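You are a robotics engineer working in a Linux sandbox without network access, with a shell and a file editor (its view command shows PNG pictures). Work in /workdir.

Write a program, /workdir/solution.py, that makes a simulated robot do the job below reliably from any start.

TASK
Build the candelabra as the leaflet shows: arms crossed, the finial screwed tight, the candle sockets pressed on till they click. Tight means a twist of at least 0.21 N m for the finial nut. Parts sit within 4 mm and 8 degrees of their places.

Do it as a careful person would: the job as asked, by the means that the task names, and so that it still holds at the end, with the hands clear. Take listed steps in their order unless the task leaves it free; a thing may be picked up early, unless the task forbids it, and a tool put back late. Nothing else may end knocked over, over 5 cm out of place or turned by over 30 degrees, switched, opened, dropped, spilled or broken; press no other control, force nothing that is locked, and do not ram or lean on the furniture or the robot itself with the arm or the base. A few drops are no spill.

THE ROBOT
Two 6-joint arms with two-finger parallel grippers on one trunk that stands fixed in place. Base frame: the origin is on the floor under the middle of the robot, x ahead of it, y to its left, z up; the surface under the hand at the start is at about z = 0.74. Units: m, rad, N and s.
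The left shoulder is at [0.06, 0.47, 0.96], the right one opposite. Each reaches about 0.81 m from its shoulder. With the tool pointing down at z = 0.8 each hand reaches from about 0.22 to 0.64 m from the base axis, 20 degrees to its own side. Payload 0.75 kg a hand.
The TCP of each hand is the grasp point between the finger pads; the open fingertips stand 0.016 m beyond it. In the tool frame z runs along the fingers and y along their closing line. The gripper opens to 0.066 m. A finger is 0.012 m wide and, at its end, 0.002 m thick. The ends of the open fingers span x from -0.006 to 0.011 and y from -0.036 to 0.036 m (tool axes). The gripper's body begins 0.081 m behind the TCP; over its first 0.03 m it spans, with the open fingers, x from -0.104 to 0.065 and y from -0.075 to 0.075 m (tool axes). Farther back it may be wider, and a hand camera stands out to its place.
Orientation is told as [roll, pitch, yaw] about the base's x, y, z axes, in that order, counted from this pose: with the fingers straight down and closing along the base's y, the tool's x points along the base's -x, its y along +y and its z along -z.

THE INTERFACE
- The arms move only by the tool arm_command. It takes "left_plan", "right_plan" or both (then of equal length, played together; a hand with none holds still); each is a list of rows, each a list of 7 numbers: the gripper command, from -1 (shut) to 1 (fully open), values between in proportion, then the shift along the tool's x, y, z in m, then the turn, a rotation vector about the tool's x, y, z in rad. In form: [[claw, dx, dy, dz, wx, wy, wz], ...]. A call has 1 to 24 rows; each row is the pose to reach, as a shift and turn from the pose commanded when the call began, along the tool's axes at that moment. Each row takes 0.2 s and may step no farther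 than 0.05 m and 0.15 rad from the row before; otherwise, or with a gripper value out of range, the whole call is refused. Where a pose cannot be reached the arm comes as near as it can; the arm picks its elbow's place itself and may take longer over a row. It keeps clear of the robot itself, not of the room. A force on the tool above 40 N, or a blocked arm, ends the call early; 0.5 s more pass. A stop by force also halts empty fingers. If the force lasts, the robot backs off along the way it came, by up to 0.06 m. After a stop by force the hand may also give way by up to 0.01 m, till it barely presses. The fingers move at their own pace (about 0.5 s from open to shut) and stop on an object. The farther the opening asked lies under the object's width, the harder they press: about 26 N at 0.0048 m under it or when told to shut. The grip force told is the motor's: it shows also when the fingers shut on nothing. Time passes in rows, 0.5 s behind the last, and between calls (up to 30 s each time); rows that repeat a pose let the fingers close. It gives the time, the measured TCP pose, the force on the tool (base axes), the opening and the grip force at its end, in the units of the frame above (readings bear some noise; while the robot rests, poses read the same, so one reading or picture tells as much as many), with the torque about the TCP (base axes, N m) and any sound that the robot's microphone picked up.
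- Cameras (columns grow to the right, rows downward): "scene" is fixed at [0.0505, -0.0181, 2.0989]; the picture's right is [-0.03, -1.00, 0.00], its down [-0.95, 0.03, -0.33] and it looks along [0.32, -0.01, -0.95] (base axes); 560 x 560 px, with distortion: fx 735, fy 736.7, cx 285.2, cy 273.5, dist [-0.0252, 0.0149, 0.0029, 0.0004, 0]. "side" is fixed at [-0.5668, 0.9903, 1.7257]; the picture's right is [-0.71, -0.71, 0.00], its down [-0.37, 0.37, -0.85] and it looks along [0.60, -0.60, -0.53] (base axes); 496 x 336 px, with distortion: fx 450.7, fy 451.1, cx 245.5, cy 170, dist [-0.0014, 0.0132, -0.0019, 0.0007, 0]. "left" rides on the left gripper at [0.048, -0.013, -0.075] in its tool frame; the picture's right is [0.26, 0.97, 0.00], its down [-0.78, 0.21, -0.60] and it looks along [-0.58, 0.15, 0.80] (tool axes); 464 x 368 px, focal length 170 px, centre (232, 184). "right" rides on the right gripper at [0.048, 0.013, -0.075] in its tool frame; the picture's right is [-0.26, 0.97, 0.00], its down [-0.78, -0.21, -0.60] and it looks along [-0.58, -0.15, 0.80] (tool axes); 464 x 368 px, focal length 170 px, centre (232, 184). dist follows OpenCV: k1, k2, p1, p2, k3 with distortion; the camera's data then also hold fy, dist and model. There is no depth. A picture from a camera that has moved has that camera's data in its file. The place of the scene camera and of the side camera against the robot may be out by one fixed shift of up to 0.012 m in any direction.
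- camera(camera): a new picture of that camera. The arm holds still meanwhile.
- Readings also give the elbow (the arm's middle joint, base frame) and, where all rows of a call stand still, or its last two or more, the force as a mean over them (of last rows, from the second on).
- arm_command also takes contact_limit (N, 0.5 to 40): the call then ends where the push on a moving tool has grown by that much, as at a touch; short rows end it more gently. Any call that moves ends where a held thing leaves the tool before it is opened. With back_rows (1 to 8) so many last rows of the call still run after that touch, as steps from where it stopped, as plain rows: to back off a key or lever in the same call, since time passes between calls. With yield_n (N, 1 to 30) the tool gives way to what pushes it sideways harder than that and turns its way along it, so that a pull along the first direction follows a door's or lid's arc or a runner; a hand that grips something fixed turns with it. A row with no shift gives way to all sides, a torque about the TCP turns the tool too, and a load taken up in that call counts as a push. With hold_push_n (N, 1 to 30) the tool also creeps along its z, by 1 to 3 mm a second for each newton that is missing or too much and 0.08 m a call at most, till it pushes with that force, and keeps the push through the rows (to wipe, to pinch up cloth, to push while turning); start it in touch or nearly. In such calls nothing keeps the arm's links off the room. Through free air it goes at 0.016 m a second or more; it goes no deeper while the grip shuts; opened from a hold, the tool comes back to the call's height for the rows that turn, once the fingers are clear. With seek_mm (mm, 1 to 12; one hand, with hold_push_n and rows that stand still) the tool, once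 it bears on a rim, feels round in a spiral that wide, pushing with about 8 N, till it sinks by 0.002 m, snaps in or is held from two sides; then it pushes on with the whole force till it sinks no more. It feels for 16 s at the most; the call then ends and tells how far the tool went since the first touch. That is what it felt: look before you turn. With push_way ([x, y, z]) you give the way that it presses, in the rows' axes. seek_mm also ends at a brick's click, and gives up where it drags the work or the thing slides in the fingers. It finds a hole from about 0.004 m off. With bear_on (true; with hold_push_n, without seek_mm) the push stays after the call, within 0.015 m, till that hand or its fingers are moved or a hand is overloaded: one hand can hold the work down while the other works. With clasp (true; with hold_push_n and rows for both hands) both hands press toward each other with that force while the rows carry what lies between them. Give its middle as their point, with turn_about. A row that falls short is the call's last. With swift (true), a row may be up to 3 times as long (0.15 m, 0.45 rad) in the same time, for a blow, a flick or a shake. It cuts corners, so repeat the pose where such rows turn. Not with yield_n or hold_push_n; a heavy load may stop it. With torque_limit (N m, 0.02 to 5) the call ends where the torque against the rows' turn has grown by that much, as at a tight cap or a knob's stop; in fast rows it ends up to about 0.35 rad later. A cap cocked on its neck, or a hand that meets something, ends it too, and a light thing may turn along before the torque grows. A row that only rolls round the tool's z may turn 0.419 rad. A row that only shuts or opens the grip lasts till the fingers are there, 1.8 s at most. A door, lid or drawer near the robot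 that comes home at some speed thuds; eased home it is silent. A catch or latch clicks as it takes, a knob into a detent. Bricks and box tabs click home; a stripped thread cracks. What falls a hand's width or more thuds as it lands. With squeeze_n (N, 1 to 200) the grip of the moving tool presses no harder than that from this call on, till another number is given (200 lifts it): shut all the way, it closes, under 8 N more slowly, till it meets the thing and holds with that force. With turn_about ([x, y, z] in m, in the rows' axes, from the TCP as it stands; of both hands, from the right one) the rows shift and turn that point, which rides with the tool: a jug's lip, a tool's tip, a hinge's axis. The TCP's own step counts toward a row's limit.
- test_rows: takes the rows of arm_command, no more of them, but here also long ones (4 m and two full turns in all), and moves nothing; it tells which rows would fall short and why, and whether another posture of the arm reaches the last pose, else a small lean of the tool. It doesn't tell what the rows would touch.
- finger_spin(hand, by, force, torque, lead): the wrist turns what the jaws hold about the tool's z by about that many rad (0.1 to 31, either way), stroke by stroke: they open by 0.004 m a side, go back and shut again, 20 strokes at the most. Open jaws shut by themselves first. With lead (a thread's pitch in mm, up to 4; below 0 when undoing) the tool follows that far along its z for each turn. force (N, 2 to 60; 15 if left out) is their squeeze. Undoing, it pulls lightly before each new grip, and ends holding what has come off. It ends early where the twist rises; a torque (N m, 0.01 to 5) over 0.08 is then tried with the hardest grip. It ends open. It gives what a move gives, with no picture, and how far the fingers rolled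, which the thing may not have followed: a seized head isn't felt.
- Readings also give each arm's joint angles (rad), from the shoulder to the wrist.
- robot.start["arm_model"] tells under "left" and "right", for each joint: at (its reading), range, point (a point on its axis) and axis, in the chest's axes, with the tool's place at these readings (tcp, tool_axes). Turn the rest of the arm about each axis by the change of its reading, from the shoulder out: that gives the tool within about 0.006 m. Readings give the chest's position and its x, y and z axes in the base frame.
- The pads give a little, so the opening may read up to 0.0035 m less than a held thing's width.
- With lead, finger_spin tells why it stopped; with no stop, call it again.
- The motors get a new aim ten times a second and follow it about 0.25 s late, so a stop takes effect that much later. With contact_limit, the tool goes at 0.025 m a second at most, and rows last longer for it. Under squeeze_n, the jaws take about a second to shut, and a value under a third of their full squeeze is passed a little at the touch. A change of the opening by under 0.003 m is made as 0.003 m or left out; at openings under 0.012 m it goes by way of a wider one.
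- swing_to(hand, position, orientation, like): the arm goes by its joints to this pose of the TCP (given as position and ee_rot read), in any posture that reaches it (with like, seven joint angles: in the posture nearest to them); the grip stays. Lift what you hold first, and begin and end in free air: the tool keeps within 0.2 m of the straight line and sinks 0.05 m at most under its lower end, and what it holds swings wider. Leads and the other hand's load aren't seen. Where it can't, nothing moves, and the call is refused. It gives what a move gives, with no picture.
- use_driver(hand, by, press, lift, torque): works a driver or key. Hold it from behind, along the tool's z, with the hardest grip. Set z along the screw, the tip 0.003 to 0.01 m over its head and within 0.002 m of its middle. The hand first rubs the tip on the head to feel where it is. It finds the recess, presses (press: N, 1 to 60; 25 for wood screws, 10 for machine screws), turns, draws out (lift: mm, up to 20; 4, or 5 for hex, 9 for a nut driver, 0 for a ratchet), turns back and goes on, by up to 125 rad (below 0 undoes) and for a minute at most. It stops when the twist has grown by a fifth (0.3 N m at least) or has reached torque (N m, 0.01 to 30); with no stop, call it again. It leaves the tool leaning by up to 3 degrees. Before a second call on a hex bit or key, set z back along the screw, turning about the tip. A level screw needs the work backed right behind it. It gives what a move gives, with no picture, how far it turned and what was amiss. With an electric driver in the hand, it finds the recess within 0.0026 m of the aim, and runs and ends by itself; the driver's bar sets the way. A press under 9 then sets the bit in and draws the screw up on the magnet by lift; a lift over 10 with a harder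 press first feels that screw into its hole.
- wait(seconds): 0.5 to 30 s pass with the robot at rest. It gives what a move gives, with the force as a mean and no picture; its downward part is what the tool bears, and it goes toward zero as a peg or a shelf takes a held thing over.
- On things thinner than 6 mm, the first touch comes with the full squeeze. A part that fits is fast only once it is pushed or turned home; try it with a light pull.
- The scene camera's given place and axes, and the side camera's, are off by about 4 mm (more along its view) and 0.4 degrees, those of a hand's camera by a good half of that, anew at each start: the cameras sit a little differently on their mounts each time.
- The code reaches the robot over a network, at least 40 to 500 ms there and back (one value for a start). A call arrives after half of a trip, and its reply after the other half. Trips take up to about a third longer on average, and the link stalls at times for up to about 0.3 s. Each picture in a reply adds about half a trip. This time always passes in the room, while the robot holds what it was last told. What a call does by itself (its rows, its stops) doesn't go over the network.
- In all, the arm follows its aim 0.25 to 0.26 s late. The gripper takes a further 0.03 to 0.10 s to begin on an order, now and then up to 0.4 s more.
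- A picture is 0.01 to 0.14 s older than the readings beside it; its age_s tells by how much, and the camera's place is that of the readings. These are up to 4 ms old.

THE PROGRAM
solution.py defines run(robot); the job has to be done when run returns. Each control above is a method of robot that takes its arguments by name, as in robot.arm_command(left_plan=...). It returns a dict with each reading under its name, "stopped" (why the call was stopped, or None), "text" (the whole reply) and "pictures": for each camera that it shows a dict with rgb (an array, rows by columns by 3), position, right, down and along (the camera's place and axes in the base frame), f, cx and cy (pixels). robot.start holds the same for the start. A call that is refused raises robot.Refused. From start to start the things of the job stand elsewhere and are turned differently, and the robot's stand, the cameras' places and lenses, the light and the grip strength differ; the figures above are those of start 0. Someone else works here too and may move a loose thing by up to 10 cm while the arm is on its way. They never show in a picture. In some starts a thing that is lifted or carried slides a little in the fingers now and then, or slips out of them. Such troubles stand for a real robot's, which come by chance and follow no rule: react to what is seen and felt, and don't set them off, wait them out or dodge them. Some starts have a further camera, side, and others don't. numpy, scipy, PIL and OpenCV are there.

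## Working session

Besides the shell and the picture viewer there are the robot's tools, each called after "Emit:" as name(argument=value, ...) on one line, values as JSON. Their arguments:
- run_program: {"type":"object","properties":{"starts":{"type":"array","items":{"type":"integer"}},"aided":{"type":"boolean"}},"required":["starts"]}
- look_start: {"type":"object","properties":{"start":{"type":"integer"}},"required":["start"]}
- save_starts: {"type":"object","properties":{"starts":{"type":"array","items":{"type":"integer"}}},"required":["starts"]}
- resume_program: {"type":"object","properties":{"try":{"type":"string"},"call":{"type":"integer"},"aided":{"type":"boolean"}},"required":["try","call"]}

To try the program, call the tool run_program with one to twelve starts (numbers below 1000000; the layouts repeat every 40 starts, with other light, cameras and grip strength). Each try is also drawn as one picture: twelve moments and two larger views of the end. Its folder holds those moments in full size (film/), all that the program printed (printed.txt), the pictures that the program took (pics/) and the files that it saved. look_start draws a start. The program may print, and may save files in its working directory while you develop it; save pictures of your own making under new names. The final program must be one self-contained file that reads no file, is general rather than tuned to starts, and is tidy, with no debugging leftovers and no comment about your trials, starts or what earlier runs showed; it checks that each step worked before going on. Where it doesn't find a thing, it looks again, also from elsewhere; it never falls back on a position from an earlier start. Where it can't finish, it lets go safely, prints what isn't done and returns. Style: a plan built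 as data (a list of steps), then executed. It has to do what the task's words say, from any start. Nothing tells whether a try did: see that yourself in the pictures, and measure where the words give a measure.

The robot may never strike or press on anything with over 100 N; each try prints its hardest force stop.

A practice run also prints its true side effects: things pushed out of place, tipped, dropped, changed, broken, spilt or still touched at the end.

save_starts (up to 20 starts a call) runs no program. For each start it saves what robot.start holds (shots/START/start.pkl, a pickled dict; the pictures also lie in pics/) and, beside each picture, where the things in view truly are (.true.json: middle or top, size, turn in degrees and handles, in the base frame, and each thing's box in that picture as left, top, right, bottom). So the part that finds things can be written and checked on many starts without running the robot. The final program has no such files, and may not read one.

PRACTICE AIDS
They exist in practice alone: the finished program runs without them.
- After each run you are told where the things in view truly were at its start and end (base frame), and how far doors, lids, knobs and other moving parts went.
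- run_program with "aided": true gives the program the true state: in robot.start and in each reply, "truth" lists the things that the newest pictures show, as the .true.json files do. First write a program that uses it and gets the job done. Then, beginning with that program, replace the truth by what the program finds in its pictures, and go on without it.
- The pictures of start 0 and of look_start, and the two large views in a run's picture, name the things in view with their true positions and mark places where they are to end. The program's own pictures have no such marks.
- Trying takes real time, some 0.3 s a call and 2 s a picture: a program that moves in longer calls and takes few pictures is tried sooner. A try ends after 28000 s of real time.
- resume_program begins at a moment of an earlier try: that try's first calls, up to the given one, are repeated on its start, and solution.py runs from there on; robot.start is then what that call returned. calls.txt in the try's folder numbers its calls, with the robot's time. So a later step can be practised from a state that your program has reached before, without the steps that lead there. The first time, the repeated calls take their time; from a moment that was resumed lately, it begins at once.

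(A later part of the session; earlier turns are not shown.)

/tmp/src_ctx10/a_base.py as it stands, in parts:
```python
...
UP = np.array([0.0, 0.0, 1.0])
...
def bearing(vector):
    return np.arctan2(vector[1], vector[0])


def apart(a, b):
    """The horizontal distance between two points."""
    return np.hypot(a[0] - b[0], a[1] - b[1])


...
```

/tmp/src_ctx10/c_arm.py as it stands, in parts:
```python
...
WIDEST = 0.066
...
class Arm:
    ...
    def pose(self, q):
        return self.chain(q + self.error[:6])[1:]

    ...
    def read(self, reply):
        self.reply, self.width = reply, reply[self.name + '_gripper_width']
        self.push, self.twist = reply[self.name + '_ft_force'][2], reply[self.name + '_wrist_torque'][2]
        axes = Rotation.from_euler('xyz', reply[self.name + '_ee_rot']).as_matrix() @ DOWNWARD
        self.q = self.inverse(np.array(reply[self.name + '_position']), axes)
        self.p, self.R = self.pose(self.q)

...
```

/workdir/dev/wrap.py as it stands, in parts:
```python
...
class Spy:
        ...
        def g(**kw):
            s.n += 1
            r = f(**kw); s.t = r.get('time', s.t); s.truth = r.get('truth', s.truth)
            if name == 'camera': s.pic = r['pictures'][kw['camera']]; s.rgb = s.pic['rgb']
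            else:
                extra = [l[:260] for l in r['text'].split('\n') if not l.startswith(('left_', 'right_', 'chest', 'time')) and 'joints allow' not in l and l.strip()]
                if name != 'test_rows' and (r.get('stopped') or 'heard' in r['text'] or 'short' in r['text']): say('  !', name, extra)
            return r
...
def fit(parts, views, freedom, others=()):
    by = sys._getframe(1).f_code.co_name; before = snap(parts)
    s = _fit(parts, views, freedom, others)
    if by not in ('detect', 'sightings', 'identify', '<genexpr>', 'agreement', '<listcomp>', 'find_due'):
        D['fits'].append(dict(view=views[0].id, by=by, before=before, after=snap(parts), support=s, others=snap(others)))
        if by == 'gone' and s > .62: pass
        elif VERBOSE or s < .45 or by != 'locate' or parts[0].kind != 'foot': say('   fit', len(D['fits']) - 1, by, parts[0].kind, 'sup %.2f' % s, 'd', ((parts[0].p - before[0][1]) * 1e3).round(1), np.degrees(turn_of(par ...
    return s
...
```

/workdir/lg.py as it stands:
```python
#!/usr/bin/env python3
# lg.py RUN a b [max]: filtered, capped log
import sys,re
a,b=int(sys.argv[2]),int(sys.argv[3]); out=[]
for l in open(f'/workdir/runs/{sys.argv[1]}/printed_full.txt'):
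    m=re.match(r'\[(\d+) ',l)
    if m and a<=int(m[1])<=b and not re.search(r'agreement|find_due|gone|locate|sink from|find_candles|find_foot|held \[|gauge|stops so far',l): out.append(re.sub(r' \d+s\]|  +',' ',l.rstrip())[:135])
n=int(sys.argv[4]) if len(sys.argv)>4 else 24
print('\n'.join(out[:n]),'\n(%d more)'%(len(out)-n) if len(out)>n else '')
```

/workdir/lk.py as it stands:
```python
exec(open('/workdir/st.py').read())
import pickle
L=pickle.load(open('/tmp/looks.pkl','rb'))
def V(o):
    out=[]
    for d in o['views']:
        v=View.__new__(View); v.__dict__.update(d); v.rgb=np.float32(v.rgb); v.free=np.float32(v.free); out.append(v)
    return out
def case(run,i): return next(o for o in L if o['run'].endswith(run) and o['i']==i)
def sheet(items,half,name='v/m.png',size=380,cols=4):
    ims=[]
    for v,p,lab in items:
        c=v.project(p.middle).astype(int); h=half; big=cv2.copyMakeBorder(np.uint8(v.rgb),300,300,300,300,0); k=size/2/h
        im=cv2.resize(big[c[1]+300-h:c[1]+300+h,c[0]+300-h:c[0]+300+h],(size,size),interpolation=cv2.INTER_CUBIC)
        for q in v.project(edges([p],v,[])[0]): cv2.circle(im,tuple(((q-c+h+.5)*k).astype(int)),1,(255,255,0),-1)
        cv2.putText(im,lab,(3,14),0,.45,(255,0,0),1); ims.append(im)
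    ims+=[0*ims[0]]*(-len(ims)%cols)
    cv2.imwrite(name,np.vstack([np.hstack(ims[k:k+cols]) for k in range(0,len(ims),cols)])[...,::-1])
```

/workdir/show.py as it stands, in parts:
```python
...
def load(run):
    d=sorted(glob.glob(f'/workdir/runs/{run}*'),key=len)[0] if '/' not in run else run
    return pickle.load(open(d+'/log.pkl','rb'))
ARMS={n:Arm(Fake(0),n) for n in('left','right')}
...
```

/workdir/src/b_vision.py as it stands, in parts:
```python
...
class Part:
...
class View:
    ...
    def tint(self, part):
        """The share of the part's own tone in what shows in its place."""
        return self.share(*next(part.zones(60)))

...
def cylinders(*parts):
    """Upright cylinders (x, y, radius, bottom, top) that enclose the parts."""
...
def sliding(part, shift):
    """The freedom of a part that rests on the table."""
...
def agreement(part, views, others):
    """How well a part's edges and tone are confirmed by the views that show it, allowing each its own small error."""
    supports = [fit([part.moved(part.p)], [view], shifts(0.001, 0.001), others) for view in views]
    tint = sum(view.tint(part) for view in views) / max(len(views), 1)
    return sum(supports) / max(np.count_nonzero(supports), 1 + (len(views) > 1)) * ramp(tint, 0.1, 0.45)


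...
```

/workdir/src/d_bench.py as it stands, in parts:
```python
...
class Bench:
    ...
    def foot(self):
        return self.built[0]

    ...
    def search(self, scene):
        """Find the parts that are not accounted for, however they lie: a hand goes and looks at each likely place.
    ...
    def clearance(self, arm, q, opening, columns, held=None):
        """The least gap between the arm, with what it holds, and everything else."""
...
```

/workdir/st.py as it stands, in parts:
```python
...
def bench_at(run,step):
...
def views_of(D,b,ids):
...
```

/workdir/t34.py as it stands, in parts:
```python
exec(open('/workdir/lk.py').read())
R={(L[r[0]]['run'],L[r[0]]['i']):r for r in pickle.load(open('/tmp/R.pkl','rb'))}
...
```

View /workdir/v/m.png

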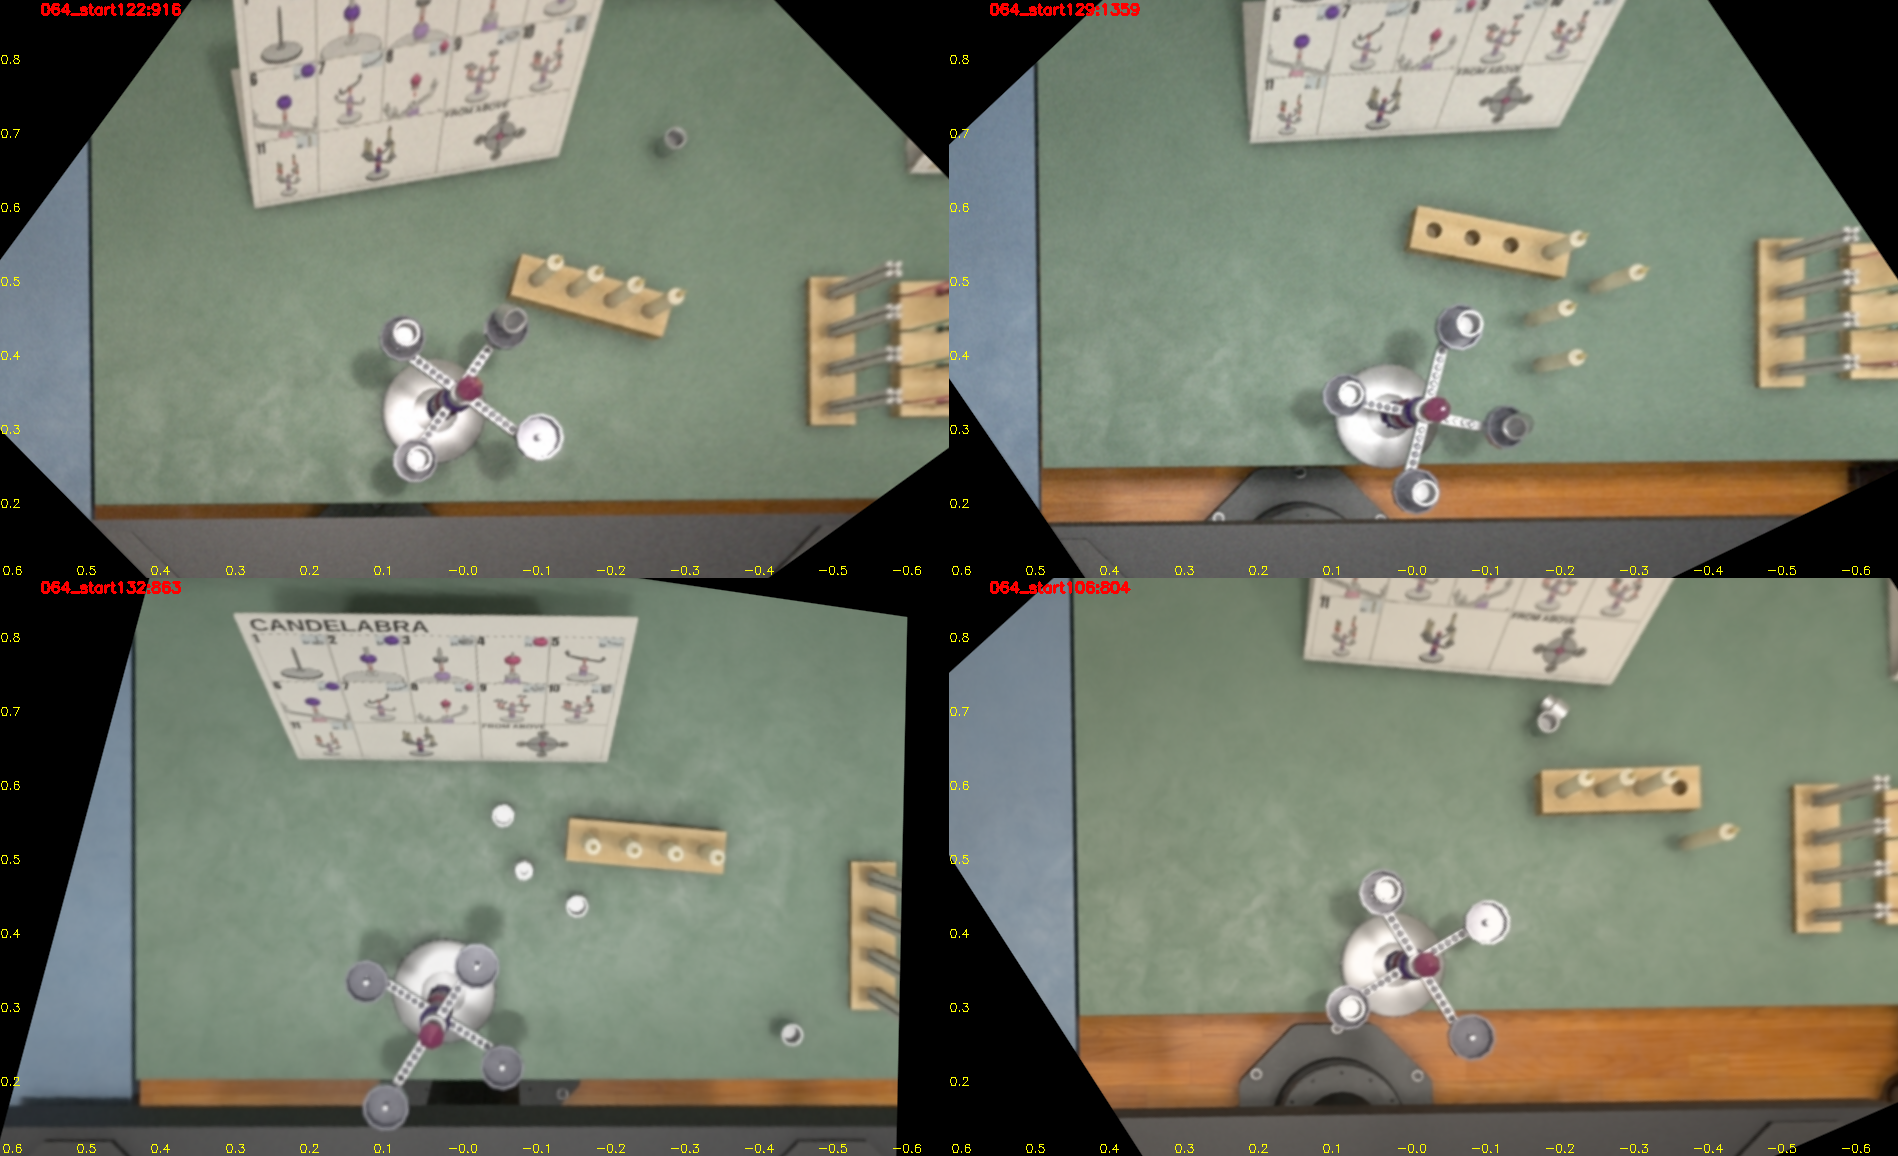

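```bash
cd /workdir; cat > t35.py <<'E'
exec(open('/workdir/st.py').read())
import os
NAME={'arm':'candelabra arm','ring':'drip ring','spacer':'gem spacer','finial':'finial nut','purple bead':'faceted bead','pink bead':'faceted bead','candle':'taper candle','socket':'taper socket'}
out=[]
for d in sorted(glob.glob('runs/06[134]_start*')+glob.glob('runs/058_start*')):
    if not os.path.exists(d+'/log.pkl'): continue
    D=load(d); b=bench_at(d,1); seen=set()
    for i,f in enumerate(D['fits']):
        if f['by']!='find_due' or f['view'] in seen: continue
        v0=f['view']; seen.add(v0); ids=[]
        for k in range(v0,min(v0+3,len(D['views']))):
            if D['views'][k]['by']!='look_at': break
            ids.append(k)
        group=[g['before'][0] for g in D['fits'][i:i+60] if g['by']=='find_due' and g['view']==v0]
        p=Part(*group[0]); views=views_of(D,b,ids)
        T=[t['centre'] for k in ids for t in D['views'][k]['truth'] or [] if t['name']==NAME[p.kind] and apart(t['centre'],p.p)<.018 and t['centre'][2]>p.p[2]]
        for v in views: v.rgb=np.uint8(v.rgb.round()); v.free=np.uint8(v.free)
        out.append(dict(run=d[5:],i=i,n=D['views'][v0]['n'],views=[v.__dict__ for v in views],group=group,others=f['others'],truth=T[0][2]-p.p[2] if T else None))
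    del D
pickle.dump(out,open('/tmp/due.pkl','wb')); print(len(out))
E
python3 t35.py; cat > t36.py <<'E'
exec(open('/workdir/lk.py').read().replace("L=pickle.load(open('/tmp/looks.pkl','rb'))","L=pickle.load(open('/tmp/due.pkl','rb'))"))
items=[];rest={}
for o in L:
    views,others=V(o),[Part(*x) for x in o['others']]; parts=[Part(*g) for g in o['group']]; z0=parts[0].p[2]
    for part in parts: fit([part],views,sliding(part,.002)+[np.r_[.0015*UP,0,0,0]],others)
    p=max(parts,key=lambda q:agreement(q,views,others)); a=agreement(p,views,others); t=np.mean([v.tint(p) for v in views])
    if o['truth'] is not None or a*t>.33 or p.kind=='socket' and a>.4:
        print(o['run'],o['n'],p.kind,len(views),'a %.2f t %.2f dz %.1f'%(a,t,1e3*(p.p[2]-z0)),o['truth'] and round(o['truth'],3))
    else: rest.setdefault(p.kind,[]).append(round(float(a*t),2))
    if (o['run'][-3:],p.kind) in(('122','socket'),('129','socket')) and a>.5 and len(items)<6: items+=[(v,p,'%s %.2f'%(o['run'],agreement(p,[v],others))) for v in views]
print(rest); sheet(items,55,size=300,cols=6)
E
python3 t36.py
```

```text
76
063_start48 1381 socket 3 a 0.49 t 0.77 dz 5.9 None
064_start107 144 spacer 3 a 0.47 t 0.82 dz 29.5 None
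064_start122 928 socket 3 a 0.61 t 0.85 dz 1.2 None
064_start122 2082 socket 3 a 0.50 t 0.85 dz 1.0 None
064_start129 216 spacer 3 a 0.54 t 0.70 dz 23.5 None
064_start129 1051 socket 3 a 0.40 t 0.88 dz -2.3 None
064_start129 1371 socket 3 a 0.56 t 0.84 dz 3.8 None
064_start131 194 spacer 3 a 0.55 t 0.78 dz 20.8 None
{'pink bead': [0.0, 0.0, 0.0, 0.0, 0.0, 0.0, 0.0, 0.0, 0.0, 0.0], 'arm': [0.1, 0.09, 0.1, 0.09, 0.08, 0.08, 0.04, 0.11, 0.14, 0.05, 0.1, 0.11, 0.12, 0.08, 0.05], 'finial': [0.0, 0.0, 0.0, 0.0, 0.0], 'purple bead': [0.0, 0.0, 0.0, 0.0, 0.0, 0.0, 0.0, 0.0, 0.0, 0.0, 0.0, 0.0, 0.0, 0.0, 0.0], 'spacer': [0.27, 0.26, 0.24, 0.28, 0.3, 0.23, 0.22, 0.24, 0.25], 'ring': [0.32, 0.06, 0.3, 0.06, 0.12, 0.2, 0.3, 0.26], 'socket': [0.3, 0.09, 0.19, 0.2, 0.05, 0.28]}
```

View /workdir/v/m.png

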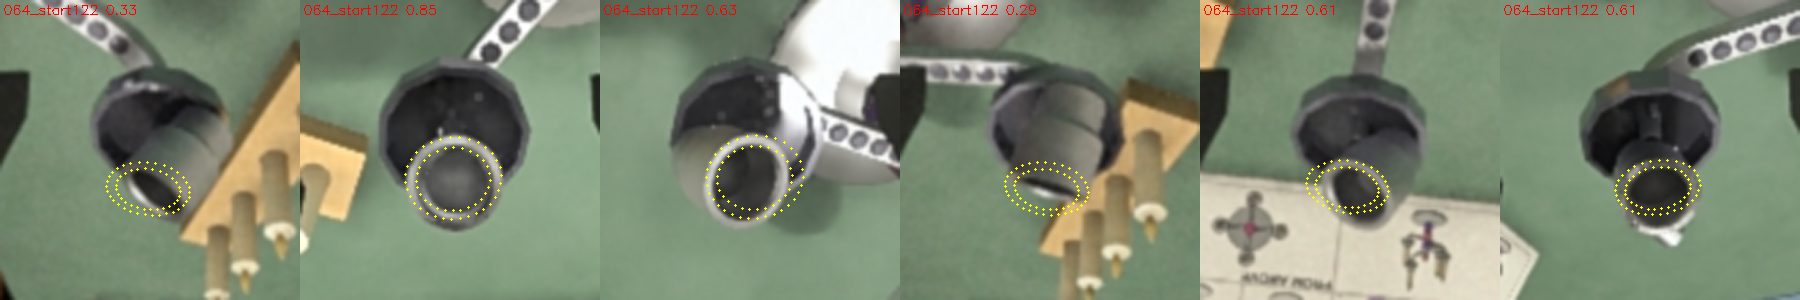

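```bash
cd /workdir; cat > t37.py <<'E'
exec(open('/workdir/st.py').read())
import os,re
for d in sorted(glob.glob('runs/0[456]*_start*')):
    if not os.path.exists(d+'/printed_full.txt'): continue
    T=open(d+'/printed_full.txt').read().split('\n'); hits=[k for k,l in enumerate(T) if '! arm_command' in l and 'left the tool' in l]
    D=None
    for k in hits:
        n,t=map(int,re.match(r'\[(\d+) (\d+)s',T[k]).groups())
        if any('DROP' in l for l in T[max(k-3,0):k]): continue
        h=next((l for l in T[k::-1] if '  held [' in l or '  pick ' in l),''); pk=next((l for l in T[k::-1] if '  pick ' in l),'')
        D=D or load(d); c=next((c for c in D['calls'] if c['n']>=n),None)
        if c is None or not pk: continue
        A=ARMS[c['h']]; A.error=np.zeros(12); p,_=A.pose(c['q']); m=re.search(r'pick ([a-z ]+) \[ *(\S+) +(\S+) *\].*-> \[ *(\S+) +(\S+)',pk)
        if m: print(d[5:],m[1][:6],c['by'],'row',re.search(r'row (\d+)',T[k])[1],'z %.2f'%p[2],'from pick %.2f to goal %.2f'%(apart(p,[float(m[2]),float(m[3])]),apart(p,[float(m[4]),float(m[5])])),'calls after pick',n-int(re.match(r'\[(\d+)',h)[1]),h.split(']')[1].split()[0])
E
python3 t37.py | head -40
```

```text
044_start1 arm follow row 3 z 0.89 from pick 0.04 to goal 0.31 calls after pick 1 held
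044_start2 finial follow row 7 z 0.98 from pick 0.36 to goal 0.01 calls after pick 2 held
045_start3 arm follow row 5 z 0.89 from pick 0.13 to goal 0.17 calls after pick 1 held
046_start2 finial follow row 10 z 0.95 from pick 0.35 to goal 0.09 calls after pick 1 held
046_start8 finial follow row 5 z 0.81 from pick 0.01 to goal 0.38 calls after pick 7 pick
054_start10 arm follow row 4 z 0.93 from pick 0.04 to goal 0.09 calls after pick 1 held
056_start29 socket follow row 7 z 1.02 from pick 0.05 to goal 0.51 calls after pick 1 held
056_start30 finial follow row 9 z 0.80 from pick 0.02 to goal 0.03 calls after pick 1 held
056_start6 purple follow row 10 z 0.90 from pick 0.20 to goal 0.12 calls after pick 1 held
056_start6 finial follow row 5 z 0.82 from pick 0.01 to goal 0.24 calls after pick 7 pick
057_start36 purple follow row 9 z 0.89 from pick 0.22 to goal 0.21 calls after pick 1 held
057_start36 socket follow row 5 z 0.98 from pick 0.02 to goal 0.19 calls after pick 1 held
057_start37 arm follow row 5 z 0.81 from pick 0.01 to goal 0.34 calls after pick 8 pick
057_start37 arm follow row 5 z 0.92 from pick 0.05 to goal 0.32 calls after pick 1 held
057_start37 arm follow row 18 z 0.81 from pick 0.01 to goal 0.01 calls after pick 2 held
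057_start37 socket follow row 6 z 0.92 from pick 0.07 to goal 0.34 calls after pick 1 held
058_start12 arm follow row 5 z 0.80 from pick 0.00 to goal 0.27 calls after pick 6 pick
058_start17 spacer follow row 4 z 0.89 from pick 0.13 to goal 0.15 calls after pick 1 held
061_start1 arm follow row 16 z 0.88 from pick 0.10 to goal 0.12 calls after pick 1 held
061_start1 purple follow row 9 z 0.95 from pick 0.26 to goal 0.07 calls after pick 1 held
061_start17 spacer follow row 4 z 0.88 from pick 0.04 to goal 0.22 calls after pick 1 held
061_start17 purple follow row 5 z 0.81 from pick 0.01 to goal 0.37 calls after pick 6 pick
061_start34 spacer follow row 5 z 0.85 from pick 0.03 to goal 0.16 calls after pick 1 held
061_start34 ring follow row 6 z 0.93 from pick 0.17 to goal 0.05 calls after pick 1 held
062_start46 arm follow row 7 z 0.93 from pick 0.18 to goal 0.17 calls after pick 1 held
063_start48 arm settle row 1 z 0.77 from pick 0.01 to goal 0.01 calls after pick 6 held
063_start48 ring follow row 7 z 0.99 from pick 0.09 to goal 0.37 calls after pick 1 held
063_start48 socket follow row 5 z 0.81 from pick 0.03 to goal 0.03 calls after pick 11 pick
064_start106 finial follow row 13 z 0.81 from pick 0.02 to goal 0.02 calls after pick 1 held
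064_start123 finial follow row 9 z 1.00 from pick 0.08 to goal 0.37 calls after pick 1 held
064_start132 spacer follow row 5 z 0.81 from pick 0.00 to goal 0.10 calls after pick 8 pick
064_start132 arm follow row 5 z 0.81 from pick 0.00 to goal 0.20 calls after pick 10 pick
064_start132 arm follow row 8 z 0.93 from pick 0.18 to goal 0.09 calls after pick 1 held
```

```bash
cd /workdir; python3 - <<'E'
exec(open('/workdir/st.py').read())
D=load('064_start131'); last=None
for v in D['views']:
    for t in v['truth'] or []:
        if t['name']=='drip ring' and t['centre'][0]>.62 and t['centre'][1]>0:
            c=np.round(t['centre'],3)
            if last is None or abs(c-last).max()>.002: print(v['n'],v['by'],c); 
            last=c
E
./lg.py 064_start131 296 345 8;  ./lg.py 064_start131 790 806 8; echo 132; ./lg.py 064_start132 860 1083 16
```

```text
5 survey [0.657 0.111 0.747]
255 scan [0.74  0.124 0.747]
[296  fit 908 confirm arm sup 0.88 d [-0.7 0.5 0. ] [0. 0. 0.]
[303  DROP arm [0.4986 0.1516 0.9431] 4 9
[304  ! arm_command ['heard: thud']
[305  Could not thread the first arm: dropped.
[335  fit 1037 identify arm 3 views sup 0.78 [0.5027 0.1562 0.7544] tilt 90 yaw 119
[335  scan [('foot', 358, 25, 0.65), ('rack', 643, -169, 0.65), ('arm', 599, 303, 0.88), ('fini', 362, 463, 0.72, 'lying'), ('ring', 43
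[335  == step 6 thread the first arm real 375
[335  pick arm [0.5992 0.3032] left cost 0.53 lean 0.15 -> [0.3582 0.0247 0.852 ] 
(1 more)
[797  fit 1773 check ring sup 0.99 d [-0. -0. -0.] [0. 0. 0.]
[797  == step 14 put on drip ring 4 real 814
[797  pull ring [0.7372 0.1236 0.747 ]
[797  pulled False
[797  Could not put on drip ring 4: there is no way to move the ring.
[805  scan [('foot', 359, 22, 0.65), ('rack', 643, -169, 0.65), ('sock', 563, -160, 0.8), ('sock', 551, -318, 0.78), ('sock', 425, -437
[805  == step 14 put on drip ring 4 real 822
[805  pull ring [0.7372 0.1236 0.747 ] 
(7 more)
132
[861  DROP socket [ 0.395 -0.1402 0.9102] 2 18
[862  ! arm_command ['heard: thud, thud']
[863  Could not put on socket 1: dropped.
[890  fit 2465 identify socket 3 views sup 0.53 [ 0.49 -0.0887 0.757 ] tilt 0 yaw 0
[890  fit 2736 identify socket 3 views sup 0.38 [ 0.4827 -0.0815 0.7608] tilt 47 yaw -53
[904  fit 2992 identify socket 3 views sup 0.50 [ 0.4901 -0.0887 0.757 ] tilt 0 yaw 0
[911  fit 3257 identify socket 3 views sup 0.00 [ 0.4963 -0.342 0.757 ] tilt 0 yaw 0
[918  fit 3519 identify socket 3 views sup 0.01 [ 0.5037 -0.2931 0.7545] tilt 75 yaw 176
[925  fit 3808 identify socket 3 views sup 0.00 [ 0.5072 -0.343 0.757 ] tilt 0 yaw 0
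[983  fit 4061 identify socket 3 views sup 0.48 [ 0.4866 -0.0866 0.7594] tilt 8 yaw -30
[997  fit 4332 identify socket 3 views sup 0.49 [ 0.49 -0.0885 0.757 ] tilt 0 yaw 0
[1005  fit 4579 identify socket 3 views sup 0.44 [ 0.316 -0.5442 0.7653] tilt 76 yaw -92
[1005  fit 4805 identify socket 3 views sup 0.46 [ 0.3104 -0.5597 0.7697] tilt 78 yaw 0
[1013  fit 5031 identify socket 3 views sup 0.59 [ 0.4813 -0.576 0.7539] tilt 90 yaw 176
[1019  fit 5058 identify socket 1 views sup 0.75 [0.6473 0.2047 0.7545] tilt 75 yaw 110
[1019  fit 5085 identify socket 1 views sup 0.56 [0.6235 0.167 0.757 ] tilt 0 yaw 0 
(6 more)
```

```bash
cd /workdir; ./lg.py 064_start131 243 270 4 | cut -c1-110; cat > t38.py <<'E'
# t38.py HALF run:fit ... show identify fits from the logs (one row of three per fit)
exec(open('/workdir/lk.py').read().replace("L=pickle.load(open('/tmp/looks.pkl','rb'))",""))
items=[];Ds={}
for a in sys.argv[2:]:
    run,i=a.split(':')
    if run not in Ds: Ds={run:(load(run),bench_at(run,1))}
    D,b=Ds[run]; f=D['fits'][int(i)]; p=Part(*f['after'][0]); o=[Part(*x) for x in f['others']]
    vs=views_of(D,b,f.get('views',[f['view']]))
    items+=[(v,p,'%s %.2f'%(a[9:],agreement(p,[v],o))) for v in (vs+vs[-1:]*2)[:3]]
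sheet(items,int(sys.argv[1]),size=260,cols=6)
E
./lg.py 064_start106 804 951 30 | grep -v "sup 0.[0-4]" | head -8; python3 t38.py 45 064_start132:2465 064_start132:5031 064_start122:3357 064_start122:4975
```

```text
[244  DROP pink bead [0.3899 0.0333 0.9473] 7 9
[246  Could not thread the pink bead: dropped. 
[804  Could not put on socket 3: dropped.
[847  fit 2131 identify socket 1 views sup 0.82 [ 0.705 -0.1933 0.7545] tilt 75 yaw 89
[847  fit 2158 identify socket 1 views sup 0.88 [ 0.6935 -0.1928 0.7539] tilt 90 yaw -31
[847  fit 2185 identify socket 1 views sup 0.60 [ 0.7155 -0.1872 0.7545] tilt 75 yaw 12
[906  fit 2659 identify socket 1 views sup 0.82 [ 0.7036 -0.1953 0.7545] tilt 75 yaw 57
[906  fit 2686 identify socket 1 views sup 0.71 [ 0.7009 -0.185 0.7539] tilt 90 yaw 177
[919  fit 2999 identify socket 1 views sup 0.69 [0.7727 0.1245 0.7539] tilt 90 yaw -108
[925  fit 3080 identify socket 1 views sup 0.54 [ 0.7532 -0.2635 0.7545] tilt 75 yaw 76
```

View /workdir/v/m.png

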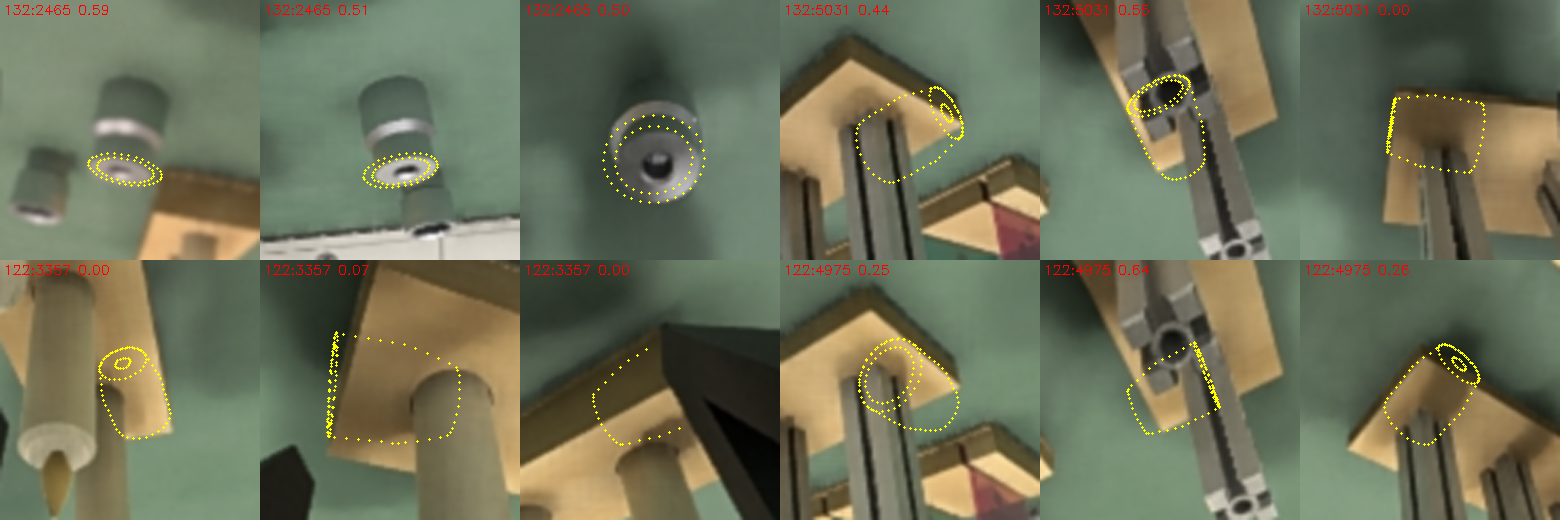

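```bash
cd /workdir; cat > t39.py <<'E'
exec(open('/workdir/st.py').read())
for a in sys.argv[1:]:
    run,n=a.split(':'); n=int(n); D=load(run); k=max(k for k in D['states'] if D['states'][k]['n']<=n); b=bench_at(run,k)
    j=next(j for j,c in enumerate(D['calls']) if c['n']>=n); c=D['calls'][j]; prev=next(x for x in D['calls'][j-1::-1] if x['h']==c['h']); arm=b.arms[c['h']=='right']
    def desc(q):
        p,R=arm.pose(q); return '%s hd %.0f lean %.0f'%(p.round(3),np.degrees(bearing(R[:,1]))-90,np.degrees(np.arccos(-R[2,2])))
    none=np.zeros((0,5)); cl=b.clutter; g2=b.clearance(arm,c['q'],WIDEST,none); b.clutter=[(np.ones((1,1)),0)]
    print(a,c['h'],'from',desc(prev['q']),'stop',desc(c['q']),'gap built %.3f loose %.3f clutter %.3f self %.3f'%(b.clearance(arm,c['q'],WIDEST,cylinders(*b.built)),b.clearance(arm,c['q'],WIDEST,cylinders(*b.loose)),g2,b.clearance(arm,c['q'],WIDEST,none)),'foot',b.foot.p[:2].round(2)); del D
E
python3 t39.py 064_start122:1099 064_start122:1292 064_start123:735 064_start123:880 064_start129:1526 064_start132:1083 064_start106:951 064_start106:1111;  ./lg.py 064_start131 247 275 3 | cut -c1-110
```

```text
064_start122:1099 left from [0.399 0.014 0.937] hd -141 lean 18 stop [ 0.272 -0.057  0.944] hd 15 lean 37 gap built -0.007 loose 0.030 clutter 0.030 self 0.030 foot [0.33 0.03]
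064_start122:1292 right from [ 0.048 -0.737  1.055] hd -95 lean 4 stop [ 0.439 -0.022  0.902] hd -244 lean 39 gap built -0.008 loose 0.030 clutter 0.030 self 0.030 foot [0.33 0.03]
064_start123:735 left from [0.035 0.724 1.053] hd 90 lean 2 stop [ 0.276 -0.018  0.896] hd -140 lean 17 gap built 0.008 loose 0.030 clutter 0.030 self 0.030 foot [0.31 0.01]
064_start123:880 left from [0.034 0.724 1.053] hd 90 lean 2 stop [0.327 0.117 0.928] hd -100 lean 47 gap built -0.009 loose 0.030 clutter 0.030 self 0.030 foot [0.31 0.01]
064_start129:1526 right from [ 0.052 -0.737  1.059] hd -89 lean 6 stop [ 0.318 -0.089  0.9  ] hd -262 lean 42 gap built -0.002 loose 0.030 clutter 0.030 self 0.030 foot [0.32 0.03]
064_start132:1083 right from [0.318 0.025 0.915] hd 0 lean 17 stop [ 0.45  -0.046  0.945] hd -244 lean 40 gap built -0.003 loose 0.030 clutter 0.030 self 0.030 foot [0.32 0.02]
064_start106:951 left from [0.357 0.021 0.915] hd -120 lean 17 stop [ 0.238 -0.054  0.945] hd -5 lean 40 gap built -0.002 loose 0.030 clutter 0.030 self 0.030 foot [0.36 0.02]
064_start106:1111 left from [0.037 0.716 1.054] hd -268 lean 2 stop [0.467 0.086 0.943] hd -116 lean 38 gap built -0.006 loose 0.030 clutter 0.030 self 0.030 foot [0.36 0.02]
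[272  fit 847 identify ring 1 views sup 0.88 [0.7372 0.1236 0.747 ] tilt 0 yaw 0
[274  fit 873 identify pink bead 1 views sup 0.95 [0.6434 0.105 0.754 ] tilt 0 yaw 0
[274  fit 899 identify pink bead 1 views sup 0.39 [0.6664 0.0919 0.7579] tilt 90 yaw 144 
(3 more)
```

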